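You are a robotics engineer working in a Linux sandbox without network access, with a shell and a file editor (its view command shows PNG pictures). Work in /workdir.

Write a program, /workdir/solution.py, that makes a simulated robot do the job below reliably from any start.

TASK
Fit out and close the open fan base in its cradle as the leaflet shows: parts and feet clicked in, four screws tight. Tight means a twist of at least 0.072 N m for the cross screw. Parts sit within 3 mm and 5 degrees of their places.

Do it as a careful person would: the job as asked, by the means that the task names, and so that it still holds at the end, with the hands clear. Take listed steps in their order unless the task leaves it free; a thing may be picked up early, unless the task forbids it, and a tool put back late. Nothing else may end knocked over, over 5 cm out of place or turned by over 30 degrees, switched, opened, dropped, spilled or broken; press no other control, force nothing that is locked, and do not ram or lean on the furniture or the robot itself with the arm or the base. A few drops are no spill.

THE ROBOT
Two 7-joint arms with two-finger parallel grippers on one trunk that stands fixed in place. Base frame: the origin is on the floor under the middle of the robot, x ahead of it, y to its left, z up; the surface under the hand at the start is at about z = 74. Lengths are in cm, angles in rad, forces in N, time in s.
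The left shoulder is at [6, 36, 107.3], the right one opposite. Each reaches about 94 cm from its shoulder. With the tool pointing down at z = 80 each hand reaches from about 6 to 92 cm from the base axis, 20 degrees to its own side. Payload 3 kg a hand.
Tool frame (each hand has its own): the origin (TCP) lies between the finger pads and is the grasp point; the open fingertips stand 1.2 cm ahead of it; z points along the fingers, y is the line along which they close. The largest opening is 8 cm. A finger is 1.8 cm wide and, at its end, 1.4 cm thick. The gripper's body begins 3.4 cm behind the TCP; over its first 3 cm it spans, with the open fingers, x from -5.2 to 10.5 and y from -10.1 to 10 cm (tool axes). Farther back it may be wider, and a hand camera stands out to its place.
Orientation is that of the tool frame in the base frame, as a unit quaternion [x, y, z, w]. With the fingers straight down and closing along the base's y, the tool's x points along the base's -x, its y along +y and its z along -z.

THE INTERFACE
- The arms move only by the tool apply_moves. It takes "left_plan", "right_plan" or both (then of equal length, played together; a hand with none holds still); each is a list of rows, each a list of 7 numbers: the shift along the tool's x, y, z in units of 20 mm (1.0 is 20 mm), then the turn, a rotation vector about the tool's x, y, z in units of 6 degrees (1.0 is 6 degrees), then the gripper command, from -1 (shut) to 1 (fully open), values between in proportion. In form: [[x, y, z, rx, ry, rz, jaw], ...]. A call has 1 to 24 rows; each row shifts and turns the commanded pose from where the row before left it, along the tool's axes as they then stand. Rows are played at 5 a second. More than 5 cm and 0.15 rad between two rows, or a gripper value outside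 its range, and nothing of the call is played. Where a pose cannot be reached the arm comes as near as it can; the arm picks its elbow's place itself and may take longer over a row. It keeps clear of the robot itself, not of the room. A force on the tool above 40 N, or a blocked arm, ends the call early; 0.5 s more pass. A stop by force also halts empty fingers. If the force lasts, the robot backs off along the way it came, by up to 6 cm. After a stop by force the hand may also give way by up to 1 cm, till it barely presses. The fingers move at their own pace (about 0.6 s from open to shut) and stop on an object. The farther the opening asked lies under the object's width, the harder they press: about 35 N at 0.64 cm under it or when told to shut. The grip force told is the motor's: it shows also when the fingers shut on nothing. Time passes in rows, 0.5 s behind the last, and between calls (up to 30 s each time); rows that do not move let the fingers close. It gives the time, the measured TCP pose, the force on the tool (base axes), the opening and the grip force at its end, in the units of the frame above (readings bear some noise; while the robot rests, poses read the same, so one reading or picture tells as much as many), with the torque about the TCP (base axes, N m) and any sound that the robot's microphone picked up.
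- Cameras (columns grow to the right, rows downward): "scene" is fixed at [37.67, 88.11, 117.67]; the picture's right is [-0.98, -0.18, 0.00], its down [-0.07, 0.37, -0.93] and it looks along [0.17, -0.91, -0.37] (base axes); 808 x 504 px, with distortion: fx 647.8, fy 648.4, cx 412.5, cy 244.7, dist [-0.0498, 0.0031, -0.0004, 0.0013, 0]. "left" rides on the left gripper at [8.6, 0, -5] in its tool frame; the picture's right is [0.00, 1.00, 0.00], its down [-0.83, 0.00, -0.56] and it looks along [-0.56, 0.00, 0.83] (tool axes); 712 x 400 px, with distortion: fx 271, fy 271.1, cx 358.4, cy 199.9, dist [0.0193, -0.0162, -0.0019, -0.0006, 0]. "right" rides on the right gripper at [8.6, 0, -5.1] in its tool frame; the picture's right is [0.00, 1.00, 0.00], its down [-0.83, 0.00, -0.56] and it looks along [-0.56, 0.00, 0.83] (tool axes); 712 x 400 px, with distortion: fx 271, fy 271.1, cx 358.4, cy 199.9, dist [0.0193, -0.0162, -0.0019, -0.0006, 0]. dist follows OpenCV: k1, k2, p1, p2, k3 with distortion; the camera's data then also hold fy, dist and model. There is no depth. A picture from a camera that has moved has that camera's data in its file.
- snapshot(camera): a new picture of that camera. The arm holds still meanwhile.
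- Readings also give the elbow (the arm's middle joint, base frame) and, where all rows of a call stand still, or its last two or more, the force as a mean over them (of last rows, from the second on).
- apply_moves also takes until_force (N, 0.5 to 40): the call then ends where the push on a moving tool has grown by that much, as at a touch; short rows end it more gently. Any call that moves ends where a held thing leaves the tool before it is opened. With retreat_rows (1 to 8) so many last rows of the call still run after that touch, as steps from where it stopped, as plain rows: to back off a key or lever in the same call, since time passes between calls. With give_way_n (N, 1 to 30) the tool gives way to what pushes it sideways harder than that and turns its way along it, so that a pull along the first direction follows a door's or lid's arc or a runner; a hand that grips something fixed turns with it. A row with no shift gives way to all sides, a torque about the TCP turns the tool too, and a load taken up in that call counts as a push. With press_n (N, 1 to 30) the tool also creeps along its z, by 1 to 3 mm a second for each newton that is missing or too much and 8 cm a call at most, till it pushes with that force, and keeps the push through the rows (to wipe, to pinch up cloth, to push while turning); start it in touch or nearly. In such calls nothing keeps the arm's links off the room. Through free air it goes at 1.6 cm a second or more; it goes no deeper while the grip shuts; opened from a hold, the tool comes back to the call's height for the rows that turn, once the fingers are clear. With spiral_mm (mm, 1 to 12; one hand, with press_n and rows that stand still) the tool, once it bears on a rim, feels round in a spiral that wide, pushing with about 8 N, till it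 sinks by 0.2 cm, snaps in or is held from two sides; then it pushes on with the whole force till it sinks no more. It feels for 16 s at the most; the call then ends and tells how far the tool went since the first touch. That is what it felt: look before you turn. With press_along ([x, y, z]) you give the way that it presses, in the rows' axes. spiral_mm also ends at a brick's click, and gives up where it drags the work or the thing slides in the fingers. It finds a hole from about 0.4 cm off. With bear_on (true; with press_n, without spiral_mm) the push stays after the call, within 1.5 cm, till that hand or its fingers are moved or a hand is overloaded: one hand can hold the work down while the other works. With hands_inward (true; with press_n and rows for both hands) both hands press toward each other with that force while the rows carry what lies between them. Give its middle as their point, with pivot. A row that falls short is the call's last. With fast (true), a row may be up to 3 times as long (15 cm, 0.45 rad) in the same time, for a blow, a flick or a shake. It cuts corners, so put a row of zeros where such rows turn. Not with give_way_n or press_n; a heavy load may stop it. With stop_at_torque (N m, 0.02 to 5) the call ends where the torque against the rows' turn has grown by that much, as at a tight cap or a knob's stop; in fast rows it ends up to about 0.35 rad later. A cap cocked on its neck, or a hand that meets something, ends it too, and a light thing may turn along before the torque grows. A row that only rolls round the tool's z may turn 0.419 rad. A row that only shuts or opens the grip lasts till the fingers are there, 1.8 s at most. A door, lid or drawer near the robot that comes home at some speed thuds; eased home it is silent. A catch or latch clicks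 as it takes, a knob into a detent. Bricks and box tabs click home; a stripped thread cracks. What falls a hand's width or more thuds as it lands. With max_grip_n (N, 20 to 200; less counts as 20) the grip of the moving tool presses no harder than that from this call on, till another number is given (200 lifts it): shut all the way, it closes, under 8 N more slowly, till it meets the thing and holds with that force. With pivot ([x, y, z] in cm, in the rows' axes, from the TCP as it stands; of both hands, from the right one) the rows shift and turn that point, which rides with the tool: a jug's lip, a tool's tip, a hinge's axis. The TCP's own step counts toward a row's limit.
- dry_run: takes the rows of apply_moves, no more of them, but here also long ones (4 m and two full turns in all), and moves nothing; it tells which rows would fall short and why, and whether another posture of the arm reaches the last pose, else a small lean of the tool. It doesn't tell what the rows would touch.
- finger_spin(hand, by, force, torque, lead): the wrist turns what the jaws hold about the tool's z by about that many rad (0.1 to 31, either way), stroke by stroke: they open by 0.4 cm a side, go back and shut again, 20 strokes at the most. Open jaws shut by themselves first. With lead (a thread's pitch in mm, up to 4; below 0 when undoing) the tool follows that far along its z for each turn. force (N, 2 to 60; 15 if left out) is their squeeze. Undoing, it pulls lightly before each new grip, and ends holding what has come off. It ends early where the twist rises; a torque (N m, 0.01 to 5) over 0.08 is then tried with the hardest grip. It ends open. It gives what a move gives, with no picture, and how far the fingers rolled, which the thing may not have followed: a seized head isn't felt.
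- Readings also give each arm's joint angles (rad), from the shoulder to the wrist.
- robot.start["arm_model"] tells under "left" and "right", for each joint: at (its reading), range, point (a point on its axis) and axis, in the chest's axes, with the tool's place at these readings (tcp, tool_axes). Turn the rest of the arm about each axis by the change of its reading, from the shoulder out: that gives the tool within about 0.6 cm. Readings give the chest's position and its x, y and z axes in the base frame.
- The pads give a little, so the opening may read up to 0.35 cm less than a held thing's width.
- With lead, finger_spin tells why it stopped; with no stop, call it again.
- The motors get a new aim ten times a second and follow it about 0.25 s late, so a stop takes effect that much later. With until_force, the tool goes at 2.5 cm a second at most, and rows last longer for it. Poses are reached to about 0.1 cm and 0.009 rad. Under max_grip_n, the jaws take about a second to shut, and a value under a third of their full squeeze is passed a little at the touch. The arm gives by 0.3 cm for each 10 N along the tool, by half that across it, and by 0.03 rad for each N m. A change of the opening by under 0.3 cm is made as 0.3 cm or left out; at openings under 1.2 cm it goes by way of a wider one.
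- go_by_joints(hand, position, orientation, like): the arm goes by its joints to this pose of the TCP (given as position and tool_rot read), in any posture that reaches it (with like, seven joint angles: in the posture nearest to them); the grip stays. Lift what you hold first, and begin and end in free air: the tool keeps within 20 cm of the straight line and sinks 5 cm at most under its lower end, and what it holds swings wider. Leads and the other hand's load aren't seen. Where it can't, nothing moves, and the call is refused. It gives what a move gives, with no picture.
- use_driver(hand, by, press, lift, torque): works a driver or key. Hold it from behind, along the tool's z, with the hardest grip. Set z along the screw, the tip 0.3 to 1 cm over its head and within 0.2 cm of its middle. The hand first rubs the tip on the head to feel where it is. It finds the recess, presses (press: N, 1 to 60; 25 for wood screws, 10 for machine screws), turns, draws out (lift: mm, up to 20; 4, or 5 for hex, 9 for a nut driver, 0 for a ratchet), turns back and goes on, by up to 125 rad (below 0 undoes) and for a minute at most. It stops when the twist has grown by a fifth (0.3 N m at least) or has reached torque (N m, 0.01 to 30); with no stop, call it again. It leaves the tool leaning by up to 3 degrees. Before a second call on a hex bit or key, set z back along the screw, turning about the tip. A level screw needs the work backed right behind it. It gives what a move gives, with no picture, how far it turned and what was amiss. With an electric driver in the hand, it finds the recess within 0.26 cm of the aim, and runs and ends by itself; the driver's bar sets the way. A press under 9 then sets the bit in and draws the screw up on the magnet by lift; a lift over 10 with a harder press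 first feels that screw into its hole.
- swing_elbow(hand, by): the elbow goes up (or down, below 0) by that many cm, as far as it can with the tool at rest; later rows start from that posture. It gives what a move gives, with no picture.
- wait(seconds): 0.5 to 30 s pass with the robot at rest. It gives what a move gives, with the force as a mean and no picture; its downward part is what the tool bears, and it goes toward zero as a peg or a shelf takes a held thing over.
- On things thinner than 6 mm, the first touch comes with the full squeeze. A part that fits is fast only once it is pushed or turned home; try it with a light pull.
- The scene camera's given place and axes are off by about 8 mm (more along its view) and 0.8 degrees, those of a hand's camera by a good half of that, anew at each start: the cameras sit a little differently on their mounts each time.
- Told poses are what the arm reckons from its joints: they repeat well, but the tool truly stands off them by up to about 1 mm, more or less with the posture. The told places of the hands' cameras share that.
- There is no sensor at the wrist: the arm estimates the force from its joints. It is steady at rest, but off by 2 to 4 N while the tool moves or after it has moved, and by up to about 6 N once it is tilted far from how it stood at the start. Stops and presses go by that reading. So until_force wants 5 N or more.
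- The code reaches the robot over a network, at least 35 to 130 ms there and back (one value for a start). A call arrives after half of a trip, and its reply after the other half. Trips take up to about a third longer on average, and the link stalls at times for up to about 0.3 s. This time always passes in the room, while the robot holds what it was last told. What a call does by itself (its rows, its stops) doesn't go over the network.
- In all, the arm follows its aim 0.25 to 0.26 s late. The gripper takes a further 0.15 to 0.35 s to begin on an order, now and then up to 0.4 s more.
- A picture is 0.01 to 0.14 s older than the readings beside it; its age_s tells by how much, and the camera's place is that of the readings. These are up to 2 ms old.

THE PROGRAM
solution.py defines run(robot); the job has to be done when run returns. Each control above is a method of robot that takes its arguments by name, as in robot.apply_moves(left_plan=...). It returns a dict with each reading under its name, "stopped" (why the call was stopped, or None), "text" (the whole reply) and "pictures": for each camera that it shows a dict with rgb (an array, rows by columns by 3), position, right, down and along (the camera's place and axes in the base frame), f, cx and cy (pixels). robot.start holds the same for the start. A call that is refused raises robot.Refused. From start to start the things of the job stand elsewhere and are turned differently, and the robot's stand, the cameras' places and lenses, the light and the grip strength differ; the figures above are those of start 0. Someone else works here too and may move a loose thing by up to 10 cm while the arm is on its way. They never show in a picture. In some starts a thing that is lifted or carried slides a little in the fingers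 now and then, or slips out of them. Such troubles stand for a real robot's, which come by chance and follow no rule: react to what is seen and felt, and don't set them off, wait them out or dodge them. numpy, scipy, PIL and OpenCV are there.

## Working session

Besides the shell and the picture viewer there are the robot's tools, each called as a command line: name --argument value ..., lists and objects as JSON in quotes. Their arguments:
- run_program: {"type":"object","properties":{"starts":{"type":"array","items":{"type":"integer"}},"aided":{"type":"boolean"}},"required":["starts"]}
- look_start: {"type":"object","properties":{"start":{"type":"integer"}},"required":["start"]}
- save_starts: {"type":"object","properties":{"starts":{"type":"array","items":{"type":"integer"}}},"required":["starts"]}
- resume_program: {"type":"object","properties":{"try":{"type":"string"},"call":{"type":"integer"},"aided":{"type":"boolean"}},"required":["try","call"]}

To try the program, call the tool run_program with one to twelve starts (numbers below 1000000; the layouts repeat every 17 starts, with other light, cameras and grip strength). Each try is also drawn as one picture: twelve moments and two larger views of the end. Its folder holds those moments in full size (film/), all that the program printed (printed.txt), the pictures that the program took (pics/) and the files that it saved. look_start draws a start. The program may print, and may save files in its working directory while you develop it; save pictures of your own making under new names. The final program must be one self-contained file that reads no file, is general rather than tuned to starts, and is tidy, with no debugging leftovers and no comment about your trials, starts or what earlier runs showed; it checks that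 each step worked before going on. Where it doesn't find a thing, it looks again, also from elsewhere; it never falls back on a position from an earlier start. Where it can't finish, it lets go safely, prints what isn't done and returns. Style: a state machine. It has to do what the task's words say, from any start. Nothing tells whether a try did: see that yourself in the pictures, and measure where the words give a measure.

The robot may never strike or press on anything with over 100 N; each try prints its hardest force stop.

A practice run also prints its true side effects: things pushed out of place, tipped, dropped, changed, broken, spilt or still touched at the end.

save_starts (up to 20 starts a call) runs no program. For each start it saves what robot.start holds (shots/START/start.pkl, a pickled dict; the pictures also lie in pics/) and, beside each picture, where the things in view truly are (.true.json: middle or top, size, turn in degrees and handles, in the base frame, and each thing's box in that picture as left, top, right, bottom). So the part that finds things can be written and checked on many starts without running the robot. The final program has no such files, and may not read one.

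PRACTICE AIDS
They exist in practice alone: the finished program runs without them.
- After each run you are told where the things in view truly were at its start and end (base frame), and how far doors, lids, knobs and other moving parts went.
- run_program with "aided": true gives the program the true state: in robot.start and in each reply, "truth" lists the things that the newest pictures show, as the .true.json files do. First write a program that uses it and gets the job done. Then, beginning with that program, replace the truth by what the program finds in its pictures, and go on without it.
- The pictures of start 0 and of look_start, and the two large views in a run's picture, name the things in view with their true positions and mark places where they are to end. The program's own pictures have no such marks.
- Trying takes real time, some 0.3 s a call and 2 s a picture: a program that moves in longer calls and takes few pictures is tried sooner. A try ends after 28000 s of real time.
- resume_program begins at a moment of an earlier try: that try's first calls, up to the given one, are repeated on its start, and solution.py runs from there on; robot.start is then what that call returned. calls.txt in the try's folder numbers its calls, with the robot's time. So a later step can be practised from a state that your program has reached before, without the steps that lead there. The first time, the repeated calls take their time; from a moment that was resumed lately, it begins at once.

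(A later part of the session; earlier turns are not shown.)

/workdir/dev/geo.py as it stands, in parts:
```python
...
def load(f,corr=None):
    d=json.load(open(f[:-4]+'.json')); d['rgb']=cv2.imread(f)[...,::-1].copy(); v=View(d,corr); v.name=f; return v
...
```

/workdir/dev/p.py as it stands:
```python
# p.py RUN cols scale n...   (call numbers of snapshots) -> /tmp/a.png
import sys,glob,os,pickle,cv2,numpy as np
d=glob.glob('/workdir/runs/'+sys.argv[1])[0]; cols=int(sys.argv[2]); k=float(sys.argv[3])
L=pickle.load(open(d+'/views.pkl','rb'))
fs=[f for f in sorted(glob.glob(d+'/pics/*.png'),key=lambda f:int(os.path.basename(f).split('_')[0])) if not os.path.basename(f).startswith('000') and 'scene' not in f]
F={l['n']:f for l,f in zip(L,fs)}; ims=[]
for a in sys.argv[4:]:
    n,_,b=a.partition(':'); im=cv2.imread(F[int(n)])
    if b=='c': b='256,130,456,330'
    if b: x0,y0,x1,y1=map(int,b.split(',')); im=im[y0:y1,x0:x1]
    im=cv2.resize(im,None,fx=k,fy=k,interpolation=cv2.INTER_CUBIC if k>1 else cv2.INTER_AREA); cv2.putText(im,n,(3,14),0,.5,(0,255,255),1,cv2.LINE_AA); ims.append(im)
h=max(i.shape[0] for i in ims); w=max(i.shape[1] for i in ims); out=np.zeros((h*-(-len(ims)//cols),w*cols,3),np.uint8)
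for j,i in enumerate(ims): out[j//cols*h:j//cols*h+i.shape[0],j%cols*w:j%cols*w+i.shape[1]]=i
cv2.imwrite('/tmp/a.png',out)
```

```bash
cd /workdir/dev/src; cat 10_shapes* 12_models* 24_fit* 26_find*; cat ../rec.py; cat ../l.sh
```

```text
# ---------------------------------------------------------------------------------- shapes
# The cradle, the base and the plate share one kind of frame: x ahead, y along the base toward
# its flat end, z as in the room.

TABLE = 74.0
BOARD_TOP, HOLDER_TOP, PLATE_TOP, RIM_TOP = 75.2, 75.92, 79.75, 79.9


def slab(x0, x1, y0, y1, z):
    return np.array([[x0, y0, z], [x1, y0, z], [x1, y1, z], [x0, y1, z]], float)


def mirrored(half, z):
    half = np.c_[half, np.full(len(half), z)]
    return np.vstack([half, half[::-1] * [-1, 1, 1]])


def along_edge(polygon, step, outward=0.0):
    """Evenly spaced points along a level convex polygon, moved outward by some distance."""
    closed = np.vstack([polygon, polygon[:1]])
    lengths = np.r_[0, np.cumsum(np.linalg.norm(np.diff(closed, axis=0), axis=1))]
    marks = np.arange(step / 2, lengths[-1], step)
    points = np.column_stack([np.interp(marks, lengths, c) for c in closed.T])
    normals = unit(np.cross(np.diff(closed, axis=0), UP))[np.searchsorted(lengths, marks) - 1]
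    return points + outward * normals * np.sign(dot(normals, points - polygon.mean(0)))[:, None]


DOTS = lattice([-7, 7], [-12.5, 12.5], [75.24])
SCREW_RACK = lattice([-5.5, -1.5, 2.5, 6.5], [-19.31], [HOLDER_TOP])
FOOT_RACK = lattice([-4.5, 0.5, 5.5], [-22.92], [HOLDER_TOP])
BOSSES = np.array([(-2.5, 10.12, 79.57), (2.0, -9.4, 79.57), (2.5, 10.12, 79.57), (-2.0, -9.4, 79.57)])
SCREW_HOLES = BOSSES * [1, 1, 0]                                             # z = 0 is the plate's top
FOOT_HOLES = np.array([(0, 8.32, 0), (3.6, -5.5, 0), (-3.6, -5.5, 0)])
PLATE_HOLES = np.vstack([SCREW_HOLES, FOOT_HOLES])

RIM = mirrored([(3.1, 11.63), (3.7, 11.45), (4.15, 10.95), (5.95, 7.4), (6.35, 6.1), (6.45, 4.8), (6.4, 0.5),
                (6.05, -5.2), (5.7, -7), (5.15, -8.65), (4.3, -9.8), (3.2, -10.85), (1.6, -11.55), (0.5, -11.65)], RIM_TOP)
BOARD = slab(-8.7, 8.7, -14, 14, BOARD_TOP)
HOLDER = slab(-7.5, 8.5, -24.7, -17.4, HOLDER_TOP)
HOLLOW = along_edge(RIM, 1.0, -1.6) * [1, 1, 0] + 77.6 * UP
PLATE_EDGE = along_edge(RIM, 1.0, -0.42) * [1, 1, 0]
FIXTURES = [BOARD, HOLDER, *(hole + ring(0.5, -0.7) for hole in SCREW_RACK),
            slab(-1.9, 1.9, -13.8, 13.8, 78.5), slab(-8.5, 8.5, 2.3, 5.6, 78.5), slab(-8.5, 8.5, -6.2, -2.9, 78.5), RIM,
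            slab(-9, 15, -46, -40.7, 76.2), slab(-12, 16, -75, -46, 83),     # the motor kit
            slab(-45, 50, 34.5, 60, 84), slab(-12, 16, 39, 60, 95)]            # the side table with its bottles
LEAFLETS = [(26, -20, 20), (21, -75, -39)]                                   # lower edge, from y, to y



def box(x, y, z, centre=(0, 0, 0), round_by=0.0):
    """The corners of a box of the given size, or points on its rounded corners."""
    corner = unit(lattice(*[[0, 1, 2.4]] * 3)[1:]) * round_by + np.array([x, y, z]) / 2 - round_by
    return np.unique((corner[:, None] * lattice(*[[-1, 1]] * 3)).reshape(-1, 3).round(6), axis=0) + centre


def lathe(*profile, at=(0, 0, 0), count=24):
    """A convex turned piece with a profile of (radius, z)."""
    return np.vstack([ring(radius, z, count) for radius, z in profile]) + at


def disc(radius, at, count=12):
    return lathe((radius, 0), (radius, 0.003), at=at, count=count)


class Shape:
    """A thing as convex pieces, cut up into short edges. Its z points up when it is in its place.

    Marks are flat pieces that hide nothing. Turns are the ways in which it may lie, as angles about
    z, x and y. The cue is the look by which it is first noticed.
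    """

    def __init__(self, name, cue, pieces, marks=(), turns=(), step=0.25):
        self.name, self.cue, self.pieces = name, cue, pieces
        self.turns = [rot('ZXY', *angles) for angles in turns]
        hulls = [ConvexHull(points) for points in [*pieces, *marks]]
        self.planes = [np.unique(hull.equations.round(4), axis=0) for hull in hulls[:len(pieces)]]
        self.corners = np.vstack(pieces)
        self.radius = np.linalg.norm(self.corners, axis=1).max()
        self.small = self.radius < 5
        self.width = np.ptp(self.corners[:, 0])
        self.tip = self.corners[:, 2].min() * UP
        rows = []
        for hull in hulls:
            normals = hull.equations[:, :3]
            for face, k in np.argwhere(hull.neighbors > np.arange(len(normals))[:, None]):
                other = hull.neighbors[face, k]
                a, b = hull.points[np.delete(hull.simplices[face], k)]
                count = int(np.linalg.norm(b - a) / step + 0.9)
                if normals[face] @ normals[other] < 0.9999:
                    rows += [(a + (b - a) * (i + 0.5) / count, (b - a) / count, normals[face], normals[other])
                             for i in range(count)]
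        self.points, self.edges, *self.faces = np.array(rows).transpose(1, 0, 2)

    def outline(self, view, pose):
        """The edges that a view shows: their points, their normals in the picture, their weights."""
        rays = pose.inv()(view.camera.p) - self.points
        one, other = (dot(rays, normals) > 0 for normals in self.faces)
        weights = (one ^ other) + 0.5 * (one & other & (dot(*self.faces) < 0.75))
        shown = np.flatnonzero(weights)
        for planes in self.planes:
            height = self.points[shown] @ planes[:, :3].T + planes[:, 3] + 0.004
            climb = rays[shown] @ planes[:, :3].T + 1e-12
            enter = np.where(climb < 0, -height / climb, 0).max(1, initial=0)
            shown = shown[enter > np.where(climb > 0, -height / climb, 1).min(1)]
        points = pose(self.points[shown])
        along = view.project(points + self.edges[shown] @ pose.R.T) - view.project(points)
        return points, unit(along[:, ::-1] * [1, -1]), weights[shown] * np.linalg.norm(along, axis=1)


YAWS = np.arange(0, 360, 12)
CAPACITOR = Shape('capacitor', 'yellow',
                  [box(1.96, 3.72, 1.76, round_by=0.42)] + [box(0.3, 0.7, 0.06, (x, -2.22, 0)) for x in (-0.4, 0.4)],
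                  turns=lattice(YAWS, [0], [0]))
SWITCH = Shape('switch', 'grey', [box(2.92, 3.3, 2.0)],
               [disc(0.28, at) for at in lattice([-1, 1], [-1.2, 1.2], [1.11])]
               + [disc(0.7, (0, 0, 1.15), 6) @ rot('Z', 30), disc(0.3, (0, 0, 1.15))],
               turns=lattice(YAWS[:15], [0], [0]))
TERMINAL = Shape('terminal block', 'brown',
                 [box(3.57, 1.97, 1.76)] + [box(0.06, 1.97, 0.2, (x, 0, 0.98)) for x in (-0.6, 0.6)],
                 [disc(0.24, at) for at in lattice([-1.2, 0, 1.2], [-0.5, 0.5], [0.96])],
                 turns=lattice(YAWS[:15], [0], [0]))
FOOT = Shape('foot', 'black', [lathe((0.9, -0.7), (0.76, 0.7)), lathe((0.2, -0.7), (0.2, -1.0), (0.1, -1.15), count=12)],
             turns=[(0, 0, 0), (0, 180, 0), *lattice(YAWS[::2], [32, 95, 140], [0])], step=0.2)
SCREW = Shape('screw', 'glint', [lathe((0.41, 0.3), (0.41, 0.7), (0.35, 0.78)), lathe((0.24, 0.3), (0.24, -0.8), count=12)],
              [disc(0.26, (0, 0, 0.78), 16)], turns=[(0, 0, 0), (0, 180, 0), *lattice(YAWS, [80], [0])], step=0.12)
SCREW_HEAD = Shape('screw head', 'glint', SCREW.pieces[:1], [disc(0.26, (0, 0, 0.78), 16)], step=0.12)
PLATE = Shape('plate', 'pale', [np.vstack([PLATE_EDGE, PLATE_EDGE - 0.1 * UP]), box(2.8, 3.2, 1.2, (0, 0.45, 0.6))],
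              [disc(0.28, at) for at in PLATE_HOLES], turns=lattice(np.arange(0, 360, 4), [0], [0]), step=0.5)
DRIVER = Shape('screwdriver', 'red',
               [lathe((0.7, 9.2), (1.15, 8.9), (1.5, 8.3), (1.62, 7.4)),
                lathe((1.62, 7.4), (1.58, 4.3), (1.45, 2.8), (1.22, 1.2)),
                lathe((1.22, 1.2), (1.3, -0.4), (1.15, -0.9), (0.85, -1.2)),
                lathe((0.27, -1.2), (0.27, -9.8), count=12), lathe((0.27, -9.8), (0.27, -10.6), (0.06, -11.2), count=12)],
               turns=lattice(np.arange(0, 360, 4), [90], [0]), step=0.4)
BIT_POINT = 0.55                                             # how far beyond its outline the bit bears


def agreement(view, pixels, normals, blur):
    """From -1 to 1, how well the picture has edges with these normals at these pixels."""
    x, y = normals.T
    return dot(sample(view.grain(blur), pixels), np.c_[x * x - y * y, 2 * x * y])


def rate(shape, views, pose, shifts=np.zeros((1, 3)), blur=0.0):
    """How well the pictures show the shape at a pose, for each of some shifts of it."""
    total, weight = np.zeros(len(shifts)), 10.0
    for view in views:
        points, normals, weights = shape.outline(view, pose)
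        weights = weights * view.shows(points)
        pixels = view.project(points) + (view.project(pose.p + shifts) - view.project(pose.p))[:, None]
        total += agreement(view, pixels, normals, blur) @ weights
        weight += weights.sum()
    return total / weight


def edge_offsets(view, pixels, normals, reach):
    """How far along each normal the strongest edge lies, in pixels, and how clear it is."""
    steps = span(-reach - 1, reach + 1, 0.5)
    slopes = [sample(s, pixels[:, None] + normals[:, None] * steps[:, None]) for s in view.slopes]
    strength = np.sum((slopes[0] * normals[:, :1, None] + slopes[1] * normals[:, 1:, None]) ** 2, axis=-1)
    left, middle, right = strength[:, :-2], strength[:, 1:-1], strength[:, 2:]
    merit = np.sqrt(middle) * (middle > left) * (middle >= right) * np.exp(-1.5 * (steps[1:-1] / reach) ** 2)
    best = np.arange(len(pixels)), merit.argmax(1)
    fine = (left - right)[best] / (2 * np.minimum((left - 2 * middle + right)[best], -1e-12))
    clear = middle[best] / (middle[best] + view.noise) * (merit[best] > 0)
    return steps[1:-1][best[1]] + np.clip(fine, -1, 1) * (steps[1] - steps[0]), clear


def refine(shape, views, pose, doubts, prior=None, reaches=(4, 4, 3, 2, 2, 1.5)):
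    """Draws the shape's outline onto the pictures' edges. Doubts say how far it may leave the prior pose."""
    prior, doubts = prior or pose, np.array(doubts, float) * np.r_[1, 1, 1, np.radians([1, 1, 1])]
    for reach in reaches:
        rows, gaps, trust = [], [], []
        for view in views:
            points, normals, weights = shape.outline(view, pose)
            pixels = view.project(points)
            offsets, clear = edge_offsets(view, pixels, normals, reach)
            pull = np.column_stack([dot(view.project(points + e) - pixels, normals) for e in np.eye(3) / 100]) * 100
            rows.append(np.c_[pull, np.cross(points - pose.p, pull)])
            gaps.append(offsets)
            trust.append(weights * clear * view.shows(points) / 5)
        rows, gaps, trust = map(np.concatenate, (rows, gaps, trust))
        back = np.r_[prior.p - pose.p, Rotation.from_matrix(prior.R @ pose.R.T).as_rotvec()]
        step = np.zeros(6)
        for scale in (reach, reach / 2, reach / 3):
            w = trust / (1 + ((gaps - rows @ step) / scale) ** 2)
            step = np.linalg.solve(rows.T @ (rows * w[:, None]) + np.diag(doubts ** -2),
                                   rows.T @ (w * gaps) + back / doubts ** 2)
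        pose = pose.moved(step[:3], step[3:])
    return pose


# Scores of a sighting: beyond doubt even from afar, good enough from close by, worth a closer look.
SURE, SEEN, MAYBE = 0.56, 0.42, 0.2


class Thing:
    """A loose thing: its shape, where it was last seen, and how sure that sighting was."""

    def __init__(self, shape, pose, score=1.0):
        self.shape, self.pose, self.score = shape, pose, score

    @property
    def solids(self):
        return [self.pose(piece) for piece in self.shape.pieces]

    def covers(self, point, margin):
        hulls = (cv2.convexHull(np.float32(solid[:, :2])) for solid in self.solids)
        return any(cv2.pointPolygonTest(hull, tuple(point[:2]), True) > -margin for hull in hulls)


def locate(shape, views, ground, near, radius, others=(), tries=4):
    """The likeliest way in which the shape lies on the ground near a point, where no other thing is."""
    blur = 1.0 if radius < 1.2 else 2.0
    step = (1.2 + blur) / max(view.scale(near) for view in views)
    spots = near + lattice(*[span(-radius, radius, step)] * 2, [0])
    for other in others:
        spots = spots[(apart(spots, other.pose.p) > 0.7 * other.shape.width) | (apart(spots, near) < step)]
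    spots[:, 2] -= ground.gap(spots)
    middle = np.median(spots, axis=0)
    guesses = []
    for R in shape.turns:
        pose = Pose(middle - UP * (shape.corners @ R[2]).min(), R)
        scores = rate(shape, views, pose, spots - middle, blur)
        guesses.append((scores.max(), pose.moved(spots[scores.argmax()] - middle)))
    guesses.sort(key=lambda guess: -guess[0])
    poses = [refine(shape, views, pose, (0.5, 0.5, 0.05, 2, 2, 15))
             for score, pose in guesses[:tries] if score >= 0.6 * guesses[0][0] - 0.01]
    return max((Thing(shape, pose, rate(shape, views, pose)[0]) for pose in poses), key=lambda thing: thing.score)


def identify(shape, views, ground, near, others):
    """locate for close pictures, with an ever wider search while there is doubt."""
    found = []
    for radius in (0.7 + 0.1 * shape.width, 3.0):
        found.append(locate(shape, views, ground, near, radius, others, tries=8))
        if found[-1].score > SEEN + 0.05:
            break
    return max(found, key=lambda thing: thing.score)


def recheck(shape, views, pose, doubts):
    """The shape near a pose where it is expected; doubts in cm and degrees."""
    shifts = lattice(*(span(-2 * d, 2 * d, 0.1) if d > 0.05 else [0] for d in doubts[:3]))
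    start = pose.moved(shifts[rate(shape, views, pose, shifts, 1.0).argmax()])
    pose = refine(shape, views, start, doubts, pose, reaches=(3, 2, 2, 1.5))
    return Thing(shape, pose, rate(shape, views, pose)[0])


def follow_load(load, view, height_known=False):
    """How a thing sits in the fingers now. A slide is believed only where it fits clearly better."""
    frame = Pose(view.tool.p, rot('Z', heading(view.tool.R[:, 1]) - 90))
    shape, views = load.shape, [view.in_frame(frame)]
    hand = views[0].tool
    pitches, rolls = {DRIVER: (span(-40, 40, 1), [0]), SCREW: (span(-12, 12, 4), span(-16, 16, 4)),
                      FOOT: (span(-12, 12, 4), span(-5, 5, 5))}.get(shape, (span(-12, 12, 2), [0]))
    wobble = 0.2 + max(rolls) / 8
    stayed = recheck(shape, views, hand @ load.pose, (0.08, 0.08, 0.01, wobble, 0.3, 0.3))
    shifts = lattice(span(-0.9, 0.9, 0.1), [0], [0] if height_known else span(-0.8, 0.8, 0.1))
    pads = Pose(hand((0, 0, 0.3 if shape is DRIVER else 0.8)))
    guesses = []
    for turn in lattice(pitches, rolls):
        pose = pads @ Pose(R=rot('YX', *turn)) @ pads.inv() @ stayed.pose
        scores = rate(shape, views, pose, shifts, 1.0)
        guesses.append((scores.max() - np.abs(turn).sum() / 500, pose.moved(shifts[scores.argmax()])))
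    poses = [refine(shape, views, pose, (0.3, 0.05, 0.01 if height_known else 0.3, wobble, 4, 0.3), reaches=(3, 2, 2, 1.5))
             for _, pose in sorted(guesses, key=lambda guess: -guess[0])[:3]]
    slid_to = max((Thing(shape, pose, rate(shape, views, pose)[0]) for pose in poses), key=lambda thing: thing.score)
    best = slid_to if slid_to.score > max(stayed.score + 0.07, 0.38) else stayed
    return Thing(shape, hand.inv() @ best.pose, best.score)


class Survey:
    """Several pictures of the bench, searched together for loose things."""
    CELL = 0.3

    def __init__(self, views, cradle, ground, lost):
        self.views, self.lost = views, lost
        xs, ys = np.arange(-26, 26.5, self.CELL), np.arange(-40, 34, self.CELL)
        self.grid = cradle(lattice(xs, ys, [0])).reshape(len(xs), len(ys), 3)
        self.grid[..., 2] -= ground.gap(self.grid)
        self.layers = []
        for view in views:
            view.ground = ground
        for points in (self.grid + 0.4 * UP, self.grid + 1.2 * UP, self.grid + 2.4 * UP):
            weights = np.array([v.shows(points) * (25 / np.linalg.norm(points - v.camera.p, axis=-1)) ** 3 for v in views])
            self.layers.append(([np.float32(v.project(points)) for v in views], weights / (weights.sum(0) + 0.1)))

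    def near_loss(self, points):
        return self.lost is not None and apart(points, self.lost) < 12

    def peaks(self, shape):
        """The places that look like the shape in all pictures, the likeliest first."""
        heat = np.max([sum(np.sqrt(np.maximum(sample(view.tint(shape.cue), p), 0)) * w
                           for view, p, w in zip(self.views, *layer)) ** 2 for layer in self.layers], axis=0)
        heat *= (self.grid[..., 2] < (HOLDER_TOP if shape.small else TABLE) + 0.1) | self.near_loss(self.grid)
        sigma = 0.25 * shape.width / self.CELL
        heat = blurred(np.float32(heat), sigma) - 0.8 * blurred(np.float32(heat), 4 * sigma)
        top = (heat == cv2.dilate(heat, np.ones((7, 7), np.uint8))) & (heat > 0.12)
        return self.grid[top][np.argsort(-heat[top] * (1 + self.near_loss(self.grid[top])))]

    def find(self, shape, count, ground, others, ruled_out):
        """Candidates for some things of a shape besides the other things, the likeliest first."""
        peaks = [p for p in self.peaks(shape) if not any(thing.covers(p, 0.3) for thing in others)]
        found = []
        for peak in peaks[:count + (16 if shape is SCREW else 10)]:
            if sum(thing.score > SURE for thing in found) >= count:
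                break
            views = [v for v in self.views if v.shows(peak + ring(0.3, 0.8, 4)).all()]
            views.sort(key=lambda v: np.linalg.norm(v.camera.p - peak))
            if views and not any(thing.score > SURE and thing.covers(peak, 0.5) for thing in found):
                thing = locate(shape, views[:5], ground, peak, 0.6 + 0.12 * shape.width)
                thing.score -= 0.2 * sum(old.shape is shape and old.covers(thing.pose.p, 0.6) for old in ruled_out)
                found += [thing] if thing.score > MAYBE else []
        found.sort(key=lambda thing: -thing.score - 0.1 * self.near_loss(thing.pose.p))
        return [thing for i, thing in enumerate(found)
                if not any(other.covers(thing.pose.p, 0.3 if other.shape.small else 0.8) for other in found[:i] + others)]


# ---- dev recorder
import pickle as _pk, sys as _sys, time as _time, traceback as _tb
np.set_printoptions(precision=2,suppress=True,linewidth=200)
_LOG=[]; _F=[None]; _J=[None]; _N=[0]; _T=[0.]
def log(*a):
    if _F[0] is None: _F[0]=open('log.txt','w')
    print('%d t%.0f'%(_N[0],_T[0]),*['%.2f'%x if isinstance(x,float) else x for x in a],file=_F[0],flush=True)
def ps(p): return '%s r%s'%(p.p,Rotation.from_matrix(p.R).as_euler('ZYX',degrees=True).round(1))
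def hs(p): return '%s z%s'%(p.p,np.degrees([np.arctan2(p.R[0,2],-p.R[2,2]),p.R[1,2]]).round(1))
def wrapm(cls,name,after,before=None):
    f=cls[name] if isinstance(cls,dict) else getattr(cls,name)
    def g(*a,**k):
        if before: before(*a,**k)
        r=f(*a,**k)
        if after: after(r,*a,**k)
        return r
    g.__name__=name
    if isinstance(cls,dict): cls[name]=g
    else: setattr(cls,name,g)
def _shot(v,self):
    _N[0]+=1; v.n=_N[0]
    fr=_sys._getframe(2); names=[]
    while fr: names.append(fr.f_code.co_name); fr=fr.f_back
    J=_J[0]
    _LOG.append(dict(n=_N[0],side=self.side,tag=[n for n in names if n not in('g','<listcomp>','look')][:3],reply={k:x for k,x in self.reply.items() if k not in('pictures','text','arm_model','truth')},mount=np.r_[self.mount.p,Rotation.from_matrix(self.mount.R).as_rotvec()],skew=self.skew,told=v.told.p,jaw=self.jaw,
        load=self.load and (self.load.shape.name,self.load.pose.p,self.load.pose.R),base=J and J.base and (J.base.p,J.base.R),cradle=J and J.cradle and (J.cradle.p,J.cradle.R)))
    _pk.dump(_LOG,open('views.pkl','wb'))
wrapm(Arm,'shoot',_shot)
class _Robot:
    def __init__(s,r): s.r=r; s.start=dict(r.start); s.Refused=r.Refused; s.snapshot=r.snapshot
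    def swing_elbow(s,**o):
        try: r=s.r.swing_elbow(**o)
        except Exception as e: log('  elbow refused',e); raise
        _N[0]+=1; log('  elbow',r[o['hand']+'_elbow']); return r
    def apply_moves(s,**o):
        r=s.r.apply_moves(**o); _N[0]+=1; _T[0]=r['t']
        h=[l for l in r['text'].splitlines() if 'heard' in l or 'since the first' in l or 'out of reach' in l]
        if h or (r['stopped'] and ('until_force' not in o or 'left the' in r['stopped'])): log('  !',h,r['stopped'])
        return r
st=lambda a:'%s tcp %s tip %s F%s M%s w%.2f'%(a.side[0],a.tool.p,a.load and a.tip,a.read('force').round(1),a.read('moment'),a.width)
wrapm(Arm,'touch',lambda r,a,*x,**k:log('  touch',r,st(a)))
wrapm(Arm,'press',lambda r,a,*x,**k:log('  press',r,st(a)))
wrapm(Arm,'settle',lambda r,a,p,an:log('  settle',a.tool.p,'err',a.tool.p-p,np.round(an,1)))
wrapm(Arm,'roll',lambda r,a,t:t>0 and log('  roll',st(a)))
wrapm(Bench,'inspect',lambda r,b,t:log(' inspect',t.shape.name,r,ps(t.pose),'tilt %.0f'%t.pose.tilt))
wrapm(Bench,'track_base',lambda r,b,v:log(' base',[x.n for x in v],r,b.base.p[:2],'%.1f'%b.base.yaw))
wrapm(globals(),'plan_move',lambda m,*a,**k:log(' plan',_who(),m and '%s cost %.1f lean %s spin %d pick %s %s open %.1f hold %s -> %s %s tilt %.0f'%(m.pick.arm.side[0],m.cost,m.pick.lean,m.pick.spin,m.pick.pos,m.pick.angles.round(),m.pick.opening,m.pick.hold.p,m.spot.round(1),m.angles.round(),Pose(R=m.turn).tilt)))
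wrapm(Bench,'take',lambda r,b,t,p:log(' took',t.shape.name,p.arm.width,hs(p.arm.load.pose)))
wrapm(Bench,'offer',lambda r,b,a,m,*x,**k:log(' offer',m.p,'sunk',float(r)))
G_=globals()
def _who(): return _sys._getframe(3).f_code.co_name
wrapm(G_,'locate',lambda r,s,v,*a,**k:k and log('  locate',[x.n for x in v],float(r.score)))
wrapm(G_,'recheck',lambda r,s,v,p,*a,**k:log('  recheck',_who(),[x.n for x in v],s.name,float(r.score),'d',r.pose.p-p.p,ps(r.pose)))
wrapm(G_,'follow_load',lambda r,l,v,*a,**k:log('  load',float(r.score),hs(l.pose),'->',hs(r.pose),'SLID' if np.linalg.norm(r.pose.p-l.pose.p)>.2 else ''))
wrapm(G_,'find_spot',lambda r,v,k,f,p,rad:_who() in('stick_in',) and log('  spot',v.n,k,None if r is None else r-f(p)))
wrapm(Survey,'find',lambda r,s,sh,n,*k:n and log(' found',sh.name,n,[(round(float(t.score),2),t.pose.p.round(1).tolist()) for t in r[:n+3]]))
_SH={s.name:s for s in STOCK}
class _P(_pk.Pickler):
    def persistent_id(s,o):
        if isinstance(o,Shape): return ('s',o.name)
        if isinstance(o,Arm): return ('a',o.side)
        if isinstance(o,Pose): return ('p',o.p.tolist(),o.R.tolist())
        if isinstance(o,Thing): return ('t',id(o),dict(o.__dict__))
        if isinstance(o,Pick): return ('k',tuple(o))
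        if isinstance(o,Move): return ('m',tuple(o))
def _state(J,state,*a):
    if a: return
    _J[0]=J; log('STATE',state.__name__,'cpu %.0f'%_time.process_time())
    d={k:v for k,v in J.__dict__.items() if k not in('arms','maps','failures','robot')}
    _P(open('state%d.pkl'%_N[0],'wb')).dump((d,[{k:v for k,v in a.__dict__.items() if k not in('robot','reply')} for a in J.arms]))
wrapm(Job,'attempt',None,_state)
wrapm(Job,'recover',None,lambda J,t:log('TROUBLE',t,[st(a) for a in J.arms if not a.parked]))
RESUME=None
def run(robot):
    robot=_Robot(robot)
    try:
        if RESUME:
            s0=_pk.loads(__import__('base64').b64decode(RESUME[2])); robot.start={**s0,**{k:v for k,v in robot.start.items() if k!='pictures'}}
            import base64,io
            J=Job.__new__(Job); Bench.__init__(J,robot); J.failures=collections.Counter(); memo={}
            class U(_pk.Unpickler):
                def persistent_load(s,i):
                    if i[0]=='t':
                        t=memo.setdefault(i[1],Thing.__new__(Thing)); t.__dict__.update(i[2]); return t
                    return _SH[i[1]] if i[0]=='s' else J.arms[i[1]=='right'] if i[0]=='a' else Pose(i[1],np.array(i[2])) if i[0]=='p' else (Pick if i[0]=='k' else Move)(*i[1])
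            d,A=U(io.BytesIO(base64.b64decode(RESUME[1]))).load(); J.__dict__.update(d); _N[0]=RESUME[0]
            for a,x in zip(J.arms,A): a.__dict__.update(x)
        else: J=Job(robot)
        J.run(); log('END',[t.shape.name for t in J.fitted],J.screws); print('END',len(J.fitted),J.screws,'t %.0f'%_T[0])
    except Exception: log(_tb.format_exc()); print(_tb.format_exc()[-600:])
#!/bin/bash
# l.sh RUN from to [extra grep -v pattern]
awk -v a=$2 -v b=$3 '$1+0>=a && $1+0<=b' /workdir/runs/$1/log.txt | grep -v -E "locate|recheck follow| roll |recheck take|settle|touch False . tcp.*tip None${4:+|$4}" | sed -E "$([ -z "$M" ] && echo 's/ M\[[^]]*\]//;') s/  */ /g; s/\[ /[/g; s/ \]/]/g; s/^([0-9]+) t[0-9]+/\1/" | cut -c1-170
```

```bash
cd /workdir/dev; for r in 028_start1 028_start8 028_start6 028_start3 025_start10; do echo == $r; grep -n "STATE take_driver" ../runs/$r/log.txt | head -2; done; a=$(grep "STATE take_driver" ../runs/028_start3/log.txt | head -1 | cut -d' ' -f1); ./l.sh 028_start3 $a $((a+40)) | cut -c1-150
```

```text
== 028_start1
282:626 t1144 STATE take_driver cpu 110
== 028_start8
251:545 t1051 STATE take_driver cpu 100
== 028_start6
240:540 t1025 STATE take_driver cpu 110
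== 028_start3
260:558 t1040 STATE take_driver cpu 117
== 025_start10
212:520 t889 STATE take_driver cpu 36
558 STATE take_driver cpu 117
564 inspect screwdriver True [65.53 -29.55 75.34] r[-59.8 0.4 86.2] tilt 86
564 plan take_driver r cost 5.5 lean -87 spin 90 pick [60.1 -32.72 76.05] [30. -1. 0.] open 4.4 hold [-6.29 0. 0.63] -> [61.5 -20.2 75.9] [75. -87. 0.
573 took screwdriver 3.25 [-6.27 0. 0.61] z[87. 0.]
573 STATE tighten cpu 119
575 load 0.74 [-6.27 0. 0.61] z[87. 0.] -> [-6.28 0.01 0.51] z[86.9 0.3] 
577 touch True r tcp [61.39 -20.01 93.89] tip [61.41 -20.27 76.4] F[-0.8 -0.2 -2.9] w3.25
578 press None r tcp [61.42 -19.97 93.88] tip [61.42 -20.25 76.39] F[-1.9 0.1 9.] w3.25
579 press None r tcp [61.51 -20. 93.89] tip [62.26 -18.08 76.51] F[-0.8 -1.9 7.8] w3.25
580 press None r tcp [61.5 -20.05 93.9] tip [62.24 -18.13 76.48] F[0.1 -2.2 7.8] w3.23
581 press None r tcp [61.48 -20.01 93.89] tip [62.25 -18.01 76.44] F[1.2 -2.3 6.7] w3.19
582 press None r tcp [61.47 -20.01 93.9] tip [62.27 -18.05 76.41] F[2.5 -1.5 7.1] w3.17
583 press None r tcp [61.44 -20.11 93.89] tip [62.14 -18.12 76.37] F[-0.6 -2.7 8.] w3.15
584 press None r tcp [61.44 -20.09 93.88] tip [62.09 -18.11 76.32] F[0.4 0.3 6.1] w3.15
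585 press None r tcp [61.48 -20.12 93.85] tip [62.07 -18.15 76.26] F[0.1 -0.8 7.3] w3.15
586 press None r tcp [61.42 -20.1 93.82] tip [62.05 -18.13 76.21] F[0.9 -0.8 7.8] w3.15
587 press None r tcp [61.44 -20.18 93.76] tip [62.05 -18.08 76.14] F[-0.2 -2.3 6.2] w3.15
588 press None r tcp [61.38 -20.2 93.74] tip [62.12 -18.13 76.11] F[0.4 0. 4.9] w3.15
589 press None r tcp [61.4 -20.3 93.69] tip [62.06 -18.16 76.05] F[0.9 -0.8 6.5] w3.15
590 STATE tighten cpu 119
592 load 0.61 [-0.13 0.01 6.58] z[-0. 0.3] -> [-0.33 -0.01 6.07] z[3.9 0.3] SLID
592 recheck tighten [592] screwdriver 0.61 d [-0.01 -0. 0.] [-0.34 -0.01 6.07] r[-90. 0.3 -176.]
592 base [592] 3 [58.87 1.04] -2.4
592 recheck find_head [592] screw head 0.50 d [0.1 0.02 -0.] [56.9 11.27 79.42] r[-2.4 0. -0.]
597 touch True r tcp [56.9 11.33 98.02] tip [57.05 11.35 80.74] F[0.1 0. 1.6] w3.15
598 press None r tcp [56.92 11.36 98.01] tip [57.01 11.32 80.73] F[0.6 -0.4 4.] w3.15
```

```bash
cd /workdir/dev; for r in 028_start8 028_start6; do a=$(grep "STATE take_driver" ../runs/$r/log.txt | head -1 | cut -d' ' -f1); M=1 ./l.sh $r $a $((a+30)) | cut -c1-170; echo; done
```

```text
545 STATE take_driver cpu 100
551 inspect screwdriver True [68.95 -33.68 75.37] r[-59.8 -0.2 86.6] tilt 87
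551 plan take_driver r cost 5.3 lean -87 spin 90 pick [63.51 -36.85 76.05] [30. -0. -0.] open 4.4 hold [-6.29 0. 0.63] -> [66.5 -25.2 75.9] [75. -87. 0.] tilt 0
560 took screwdriver 3.25 [-6.3 0. 0.55] z[87. -0.]
560 STATE tighten cpu 102
562 load 0.83 [-6.3 0. 0.55] z[87. -0.] -> [-6.29 0.03 0.57] z[87.2 -0.] 
564 touch True r tcp [66.68 -24.9 93.98] tip [66.44 -25.17 76.47] F[3.2 1.4 5.7] M[0.27 -0.47 -0.33] w3.25
565 press None r tcp [66.68 -24.9 93.98] tip [66.43 -25.15 76.47] F[2.9 1.5 8.3] M[0.25 -0.41 -0.34] w3.25
566 press None r tcp [66.67 -24.92 93.86] tip [67.12 -22.83 76.48] F[2.3 0.1 7.4] M[0.24 -0.43 -0.36] w3.25
567 press None r tcp [66.61 -24.87 93.6] tip [67.05 -22.81 76.17] F[1.4 -0.9 3.3] M[0.24 -0.19 -0.29] w3.25
568 press None r tcp [66.64 -24.91 93.26] tip [67.05 -22.88 75.79] F[2.1 1.7 2.] M[0.17 -0.15 -0.17] w3.25
569 press None r tcp [66.66 -24.87 92.89] tip [67.17 -22.72 75.4] F[1.8 1.2 1.4] M[0.15 -0.11 -0.23] w3.25
570 press None r tcp [66.72 -24.87 92.42] tip [67.17 -22.76 74.88] F[2.4 0.8 0.8] M[-0.08 -0.07 -0.15] w3.25
571 press None r tcp [66.67 -24.86 91.9] tip [67.21 -22.73 74.34] F[2. 0.3 -0.2] M[0.02 -0.02 -0.31] w3.23
572 press None r tcp [66.67 -24.87 91.22] tip [67.19 -22.71 73.63] F[1.5 -0.3 0.9] M[0.13 0.06 -0.2] w3.23
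573 press None r tcp [66.64 -24.85 90.33] tip [67.15 -22.66 72.72] F[1. 0. 1.4] M[0.14 0.11 -0.01] w3.23
574 press None r tcp [66.67 -24.82 89.49] tip [67.26 -22.64 71.86] F[4.2 0.9 -0.1] M[-0.07 0.31 -0.05] w3.23
575 press None r tcp [66.69 -24.84 88.31] tip [67.16 -22.49 70.69] F[2.5 -0.9 0.8] M[0.23 0.34 0.17] w3.23

540 STATE take_driver cpu 110
546 inspect screwdriver True [73.26 -36.74 75.31] r[-83.8 0.4 86.5] tilt 86
546 plan take_driver r cost 8.5 lean -84 spin 90 pick [66.99 -37.43 76.] [6. 2. 0.] open 3.8 hold [-6.27 -0. 0.96] -> [61.6 -30.2 75.9] [-45. -84. 0.] tilt 0
555 took screwdriver 3.27 [-6.26 -0. 0.83] z[84. 0.]
555 STATE tighten cpu 112
557 load 0.81 [-6.26 -0. 0.83] z[84. 0.] -> [-6.35 0. 0.53] z[86.9 0.1] SLID
559 touch True r tcp [61.69 -30.19 93.89] tip [61.5 -30.14 76.32] F[1. 3.6 -2.4] M[0.2 0.56 0.36] w3.20
560 press None r tcp [61.65 -30.16 93.88] tip [61.5 -30.08 76.31] F[1.6 3.2 8.3] M[0.15 0.6 0.33] w3.20
561 press None r tcp [61.56 -30.11 93.91] tip [62.96 -31.67 76.47] F[-0.4 2.9 6.6] M[0.44 0.92 0.3] w3.15
562 press None r tcp [61.59 -30.11 93.93] tip [63.03 -31.64 76.45] F[0.5 4.1 8.4] M[0.31 0.66 0.18] w3.15
563 press None r tcp [61.61 -30.09 93.94] tip [63.01 -31.61 76.41] F[0.9 3. 7.8] M[0.18 0.55 0.17] w3.15
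564 press None r tcp [61.58 -30.12 93.94] tip [63.08 -31.66 76.38] F[0.5 3.4 6.6] M[0.35 0.63 0.19] w3.15
565 press None r tcp [61.57 -30.1 93.94] tip [63.04 -31.57 76.34] F[0.7 4.4 5.7] M[0.43 0.46 -0.01] w3.15
566 press None r tcp [61.61 -30.06 93.92] tip [63.08 -31.62 76.29] F[0. 2.8 6.5] M[0.15 0.51 0.09] w3.15
567 press None r tcp [61.59 -30.04 93.92] tip [63.07 -31.63 76.27] F[-1.7 2.9 6.6] M[0.09 0.52 0.16] w3.15
568 press None r tcp [61.6 -30.11 93.86] tip [63.17 -31.69 76.19] F[-0.7 2.4 6.9] M[0.19 0.45 0.06] w3.15
569 press None r tcp [61.53 -30.05 93.83] tip [63.11 -31.7 76.15] F[-1.6 4.4 5.7] M[-0.07 0.34 0.09] w3.15
570 press None r tcp [61.51 -30.02 93.8] tip [63.12 -31.69 76.11] F[-0.6 4. 6.9] M[-0.05 0.45 0.03] w3.15
```

```bash
cd /workdir/dev; r=028_start3; a=$(grep "STATE return_driver" ../runs/$r/log.txt | head -1 | cut -d' ' -f1); ./l.sh $r $((a-3)) $((a+60)) | cut -c1-170; r=028_start6; a=$(grep "STATE return_driver" ../runs/$r/log.txt | head -1 | cut -d' ' -f1); ./l.sh $r $((a)) $((a+25)) | cut -c1-170
```

```text
666 press None r tcp [56.58 -7.99 98.01] tip [56.7 -8.26 80.33] F[-0.6 1. 7.2] w3.13
667 press None r tcp [56.62 -7.94 98.] tip [56.7 -8.25 80.32] F[-0.9 -0.2 13.4] w3.13
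668 press None r tcp [56.67 -7.99 97.98] tip [56.67 -8.26 80.3] F[-0.5 -0.2 6.1] w3.13
669 STATE return_driver cpu 120
671 load 0.78 [-0.38 0.01 6.47] z[4.8 0.] -> [-0.38 0.02 6.47] z[4.9 -0.2] 
673 touch True r tcp [61.63 -19.98 94.01] tip [61.66 -20.08 76.33] F[0. 1.2 0.3] w3.13
674 press None r tcp [61.66 -19.97 94.01] tip [61.64 -20.07 76.33] F[-0.6 0.3 7.2] w3.13
675 press None r tcp [61.72 -19.87 94.03] tip [61.2 -22.1 76.5] F[0.5 1.5 4.] w3.13
676 press None r tcp [61.77 -19.82 94.03] tip [61.25 -22.06 76.5] F[1.7 2.6 6.4] w3.15
677 press None r tcp [61.74 -19.76 94.04] tip [61.22 -21.91 76.51] F[0.2 1.8 10.3] w3.15
678 press None r tcp [61.66 -19.86 93.9] tip [61.11 -22.23 76.42] F[0.7 1.8 3.5] w3.15
679 press None r tcp [61.66 -19.87 93.4] tip [61.12 -22.33 75.95] F[1. -0.3 -1.9] w3.15
680 press None r tcp [61.71 -19.95 92.16] tip [61.07 -22.4 74.74] F[0.8 -1.5 -1.4] w3.15
681 press None r tcp [61.62 -19.97 90.83] tip [60.96 -22.41 73.43] F[-1.7 -2.2 -3.] w3.15
682 press None r tcp [61.65 -20.05 89.44] tip [61.05 -22.55 72.08] F[0.5 -0.3 -1.8] w3.15
683 press None r tcp [61.61 -20.11 88.32] tip [61.02 -22.65 71.] F[-0.5 -2.5 -1.7] w3.15
684 press None r tcp [61.62 -20.2 87.07] tip [61.03 -22.73 69.78] F[0.5 0.4 0.] w3.15
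686 ! [] stopped in row 12 (right hand): the force on the tool passed its limit at 48 N (the readings are from after the stop); the commanded pose is now the measured one
686 TROUBLE the right arm stopped: stopped in row 12 (right hand): the force on the tool passed its limit at 48 N (the readings are from after the stop); the commanded po
687 STATE return_driver cpu 121
688 ! [] stopped in row 3 (right hand): the force on the tool passed its limit at 40 N (the readings are from after the stop); the commanded pose is now the measured one
688 TROUBLE the right arm stopped: stopped in row 3 (right hand): the force on the tool passed its limit at 40 N (the readings are from after the stop); the commanded pos
689 STATE return_driver cpu 121
690 ! [] stopped in row 4 (right hand): the force on the tool passed its limit at 40 N (the readings are from after the stop); the commanded pose is now the measured one
690 TROUBLE the right arm stopped: stopped in row 4 (right hand): the force on the tool passed its limit at 40 N (the readings are from after the stop); the commanded pos
691 STATE return_driver cpu 121
692 ! [] stopped in row 3 (right hand): the force on the tool passed its limit at 40 N (the readings are from after the stop); the commanded pose is now the measured one
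692 TROUBLE the right arm stopped: stopped in row 3 (right hand): the force on the tool passed its limit at 40 N (the readings are from after the stop); the commanded pos
693 STATE return_driver cpu 121
694 ! [] stopped in row 3 (right hand): the force on the tool passed its limit at 40 N (the readings are from after the stop); the commanded pose is now the measured one
694 TROUBLE the right arm stopped: stopped in row 3 (right hand): the force on the tool passed its limit at 40 N (the readings are from after the stop); the commanded pos
695 STATE return_driver cpu 121
696 ! [] stopped in row 3 (right hand): the force on the tool passed its limit at 40 N (the readings are from after the stop); the commanded pose is now the measured one
696 TROUBLE the right arm stopped: stopped in row 3 (right hand): the force on the tool passed its limit at 40 N (the readings are from after the stop); the commanded pos
700 touch True r tcp [60.1 -32.85 90.93] tip [74.72 -24.17 87.01] F[1.1 1.1 0.5] w3.17
704 elbow [-4.7, -29.79, 137.51]
704 END ['capacitor', 'switch', 'terminal block', 'plate', 'screw', 'screw', 'screw', 'screw'] ['tight', 'tight', 'tight', 'tight']
646 STATE return_driver cpu 114
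649 load 0.78 [0.14 0.04 6.62] z[-1.7 -0.3] -> [0.14 0.05 6.62] z[-1.7 -0.3] 
651 touch True r tcp [61.55 -30.23 93.92] tip [61.72 -30.26 76.1] F[2.1 1.7 0.7] w3.12
652 press None r tcp [61.59 -30.22 93.92] tip [61.76 -30.25 76.1] F[1.1 1.5 7.5] w3.12
653 press None r tcp [61.7 -30.37 93.85] tip [60.41 -28.82 76.14] F[1.2 0.5 4.9] w3.12
654 press None r tcp [61.63 -30.34 93.42] tip [60.21 -28.68 75.73] F[1.1 0.1 3.8] w3.12
655 press None r tcp [61.49 -30.3 92.68] tip [59.99 -28.65 75.01] F[0.7 1.4 0.9] w3.12
656 press None r tcp [61.56 -30.24 91.73] tip [60.02 -28.52 74.08] F[1.1 2.5 -1.1] w3.12
657 press None r tcp [61.49 -30.19 90.71] tip [59.88 -28.37 73.09] F[0.3 2.3 -2.6] w3.12
658 press None r tcp [61.51 -30.23 89.44] tip [59.92 -28.4 71.84] F[0.5 1.8 -1.7] w3.12
659 press None r tcp [61.47 -30.11 88.38] tip [59.87 -28.29 70.81] F[0.4 2.6 -1.4] w3.12
660 press None r tcp [61.42 -30.1 87.34] tip [59.86 -28.35 69.79] F[1. 2.1 -1.4] w3.12
661 press None r tcp [61.33 -30.1 86.14] tip [59.7 -28.3 68.63] F[1. 2.5 -2.] w3.12
662 press None r tcp [61.36 -30.08 85.02] tip [59.78 -28.35 67.54] F[-0.1 3.1 -2.] w3.12
666 touch True r tcp [66.75 -38.32 76.42] tip [83.79 -36.4 72.45] F[0.5 2.2 -0.6] w3.12
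668 STATE fit_foot cpu 114
```

```bash
cd /workdir/dev; r=028_start7; a=$(grep "TROUBLE the right wrist" ../runs/$r/log.txt | head -1 | cut -d' ' -f1); awk -v a=$((a-45)) -v b=$((a+16)) '$1+0>=a && $1+0<=b' ../runs/$r/log.txt | sed -E 's/  */ /g; s/\[ /[/g; s/ \]/]/g; s/tip None //' | cut -c1-190
```

```text
559 t1039 STATE run_down cpu 116
561 t1043 base [561] 2 [59.03 0.93] -2.1
561 t1043 recheck find_head [561] screw head 0.48 d [-0.04 -0.03 -0.] [61.86 10.92 79.9] r[-2.1 -0. 0.]
565 t1047 settle [61.85 10.95 82.25] err [-0.01 0.03 -0.05] [0. 0. 0.]
566 t1050 touch True r tcp [61.87 10.95 81.11] F[-3.5 -1. 0.4] M[0.12 -0.37 0.19] w1.78
569 t1054 settle [61.88 10.93 81.25] err [0.02 0.01 0.] [0. -0. 0.]
572 t1062 roll r tcp [61.82 11.05 81.25] F[-4.6 1.8 0.3] M[-0.08 -0.11 -0.23] w0.77
576 t1071 roll r tcp [61.84 10.98 81.22] F[-3.2 0.3 0.] M[-0.17 -0.11 0.09] w0.78
580 t1081 roll r tcp [61.85 10.99 81.26] F[-4.4 1.6 1.1] M[-0.01 -0.29 -0.08] w0.78
584 t1090 roll r tcp [61.84 11.05 81.24] F[-3.4 0.1 0.8] M[-0.17 -0.01 0.08] w0.78
588 t1100 roll r tcp [61.85 11.02 81.27] F[-4. 1.7 1.] M[-0.19 -0.15 -0.06] w0.76
592 t1112 roll r tcp [61.83 10.97 81.24] F[-4. 1.7 -0.4] M[-0.2 -0.18 -0.1] w0.73
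596 t1122 roll r tcp [61.87 11. 81.21] F[-2.1 0.4 -1.2] M[-0.14 -0.09 0.03] w0.71
600 t1131 roll r tcp [61.85 11.02 81.22] F[-3.1 0. 0.1] M[-0.11 0.05 0.02] w0.73
604 t1140 ! [] stopped in row 6 (right hand): the held thing left the tool; the commanded pose is now the measured one
604 t1140 TROUBLE the right wrist stopped ['r tcp [61.92 10.92 81.4] F[-1.6 -0.6 0.7] M[-0.19 -0.1 0.08] w0.00']
606 t1142 STATE run_down cpu 116
608 t1146 base [608] 2 [59. 0.89] -1.3
608 t1146 recheck find_head [608] screw head 0.24 d [0.04 -0.01 0.] [61.78 10.94 79.9] r[-1.3 -0. 0.]
612 t1151 settle [61.77 10.94 82.35] err [0.03 -0.01 0.05] [0. 0. 0.]
613 t1154 touch True r tcp [61.8 10.96 81.11] F[-3.2 -0.2 0.8] M[-0.11 -0.4 0.19] w1.81
617 t1158 settle [61.67 10.95 81.23] err [-0.07 0. -0.02] [-0.3 0. -0.]
619 t1163 TROUBLE a screw has left its hole ['r tcp [61.76 10.97 81.32] F[-2.1 1.5 -0.6] M[-0.15 -0.12 0.06] w0.57']
```

```bash
cd /workdir/dev; r=028_start2; a=$(grep "TROUBLE" ../runs/$r/log.txt | head -1 | cut -d' ' -f1); grep found ../runs/$r/log.txt | cut -c1-250; awk -v a=$((a-12)) -v b=$((a+14)) '$1+0>=a && $1+0<=b' ../runs/$r/log.txt | sed -E 's/  */ /g; s/\[ /[/g; s/ \]/]/g; s/tip None //' | cut -c1-220
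```

```text
31 t55  found plate 1 [(0.89, [81.4, -12.5, 74.1])]
31 t55  found screwdriver 1 [(0.67, [72.5, -41.6, 75.3])]
31 t55  found capacitor 1 [(0.76, [64.6, 16.8, 74.9])]
31 t55  found terminal block 1 [(0.72, [60.7, 10.4, 74.9])]
31 t55  found switch 1 [(0.71, [73.8, 12.9, 75.0])]
31 t55  found foot 3 [(0.75, [51.7, -4.4, 75.1]), (0.75, [51.1, -28.9, 75.2]), (0.68, [83.7, -28.3, 75.1])]
31 t55  found screw 4 [(0.56, [72.4, 2.4, 76.0]), (0.55, [76.5, -32.9, 74.8]), (0.53, [50.6, -33.6, 74.8]), (0.49, [83.0, -17.4, 74.9]), (0.31, [57.0, 4.0, 75.5]), (0.31, [70.6, -11.6, 78.9]), (0.29, [71.2, -21.9, 75.5])]
385 t760 locate [381, 383, 385] 0.64
385 t760 inspect screw True [76.4 -32.94 74.79] r[1.1 0. 0.] tilt 0
385 t760 plan fill_hole r cost 2.6 lean 0 spin 0 pick [76.4 -32.94 76.12] [1. -0. 0.] open 2.0 hold [0. 0. 1.33] -> [66.8 1.1 79.1] [0. 0. 0.] tilt 0
387 t765 recheck take [387] screw 0.70 d [0. -0.01 0.] [76.4 -32.95 74.79] r[1.1 -0. -0.]
391 t770 settle [76.42 -32.95 78.63] err [0.02 0. 0.01] [1.1 0. -0.]
392 t774 touch True r tcp [76.41 -33. 76.9] F[-1.3 0.3 0.5] M[0. -0.01 0.03] w1.94
392 t774 TROUBLE the fingers met something on their way to the screw ['r tcp [76.41 -33. 76.9] F[-1.3 0.3 0.5] M[0. -0.01 0.03] w1.94']
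393 t775 STATE set_screw cpu 95
399 t783 locate [395, 397, 399] 0.67
399 t783 inspect screw True [76.39 -32.95 74.8] r[4.7 0. 0.] tilt 0
399 t783 plan fill_hole r cost 2.7 lean 0 spin 0 pick [76.39 -32.95 76.13] [5. -0. 0.] open 2.0 hold [0. 0. 1.33] -> [66.8 1.1 79.1] [0. 0. 0.] tilt 0
401 t787 recheck take [401] screw 0.63 d [-0. 0.01 0.] [76.38 -32.93 74.8] r[4.7 -0. -0.]
405 t792 settle [76.37 -32.92 78.65] err [-0.01 0.01 0.02] [4.7 0. -0.]
406 t796 touch True r tcp [76.4 -32.92 76.93] F[-1.3 0.3 1.] M[-0.08 -0.11 0.06] w1.95
406 t796 TROUBLE the fingers met something on their way to the screw ['r tcp [76.4 -32.92 76.93] F[-1.3 0.3 1.] M[-0.08 -0.11 0.06] w1.95']
```

```bash
cd /workdir/dev; python3 p.py 028_start2 2 1 385 387 395 401; cat ../runs/028_start2/calls.txt | sed -n '390,394p' | cut -c1-300; ls ../runs/028_start2 | grep -v state | head; python3 - <<'E'
import json
d=json.load(open([__import__('glob').glob('/workdir/shots/2/pics/*scene*.true.json')][0][0]))
for t in (d if isinstance(d,list) else d.get('things',d)): print({k:v for k,v in t.items() if k not in('box','handles')})
E
```

```text
390 769.0 s apply_moves
391 770.1 s apply_moves
392 774.0 s apply_moves
393 775.1 s apply_moves
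394 777.6 s apply_moves
calls.txt
film
film.png
log.txt
pics
printed.txt
solution.py
views.pkl
{'name': 'hanger plate', 'centre': [81.3, -12.5, 74.6], 'size': [22.4, 12.1, 1.3], 'yaw': -92.0, 'tilt': 0, 'foot_top_z': [74.0, 75.3]}
{'name': 'run capacitor', 'centre': [64.3, 16.6, 74.9], 'size': [4.5, 2.0, 1.8], 'yaw': -148.0, 'tilt': 0, 'foot_top_z': [74.0, 75.8]}
{'name': 'speed switch', 'centre': [73.8, 12.9, 75.0], 'size': [3.4, 3.0, 2.1], 'yaw': 49.0, 'tilt': 0, 'foot_top_z': [74.0, 76.1]}
{'name': 'terminal block', 'centre': [60.6, 10.4, 74.9], 'size': [2.0, 3.6, 1.9], 'yaw': 172.0, 'tilt': 0, 'foot_top_z': [74.0, 75.9]}
{'name': 'cross screw', 'centre': [76.4, -32.9, 74.8], 'size': [0.9, 0.9, 1.6], 'yaw': -115.0, 'tilt': 0, 'foot_top_z': [74.0, 75.6]}
{'name': 'cross screw', 'centre': [72.3, 2.4, 76.0], 'size': [0.9, 0.9, 1.6], 'yaw': -77.0, 'tilt': 0, 'foot_top_z': [75.2, 76.8]}
{'name': 'cross screw', 'centre': [50.5, -33.6, 74.8], 'size': [0.9, 0.9, 1.6], 'yaw': -147.0, 'tilt': 0, 'foot_top_z': [74.0, 75.6]}
{'name': 'cross screw', 'centre': [83.0, -17.4, 74.9], 'size': [0.9, 0.9, 1.6], 'yaw': 166.0, 'tilt': 0, 'foot_top_z': [74.1, 75.7]}
{'name': 'rubber foot', 'centre': [51.1, -28.9, 75.0], 'size': [1.8, 1.8, 1.9], 'yaw': -49.0, 'tilt': 0, 'foot_top_z': [74.0, 75.9]}
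{'name': 'rubber foot', 'centre': [51.6, -4.5, 75.0], 'size': [1.8, 1.8, 1.9], 'yaw': -175.0, 'tilt': 0, 'foot_top_z': [74.0, 75.9]}
{'name': 'rubber foot', 'centre': [83.7, -28.3, 75.0], 'size': [1.8, 1.8, 1.9], 'yaw': -76.0, 'tilt': 0, 'foot_top_z': [74.0, 75.9]}
{'name': 'open fan base', 'centre': [64.0, -9.0, 77.5], 'size': [23.3, 12.9, 4.7], 'yaw': -90.0, 'tilt': 0, 'foot_top_z': [75.2, 79.9]}
{'name': 'felt ring', 'centre': [57.5, -51.5, 74.7], 'size': [2.4, 2.4, 1.4], 'yaw': -90.0, 'tilt': 0, 'foot_top_z': [74.0, 75.3]}
{'name': 'solder tube', 'centre': [66.0, 32.4, 87.2], 'size': [2.3, 2.3, 7.5], 'yaw': -90.0, 'tilt': 0, 'foot_top_z': [83.5, 91.0]}
{'name': 'sleeve bush', 'centre': [63.5, -51.5, 74.7], 'size': [1.6, 1.6, 1.4], 'yaw': -90.0, 'tilt': 0, 'foot_top_z': [74.0, 75.4]}
{'name': 'studded end shield', 'centre': [60.0, -62.0, 78.1], 'size': [8.0, 8.0, 8.2], 'yaw': -84.0, 'tilt': 0, 'foot_top_z': [74.0, 82.2]}
```

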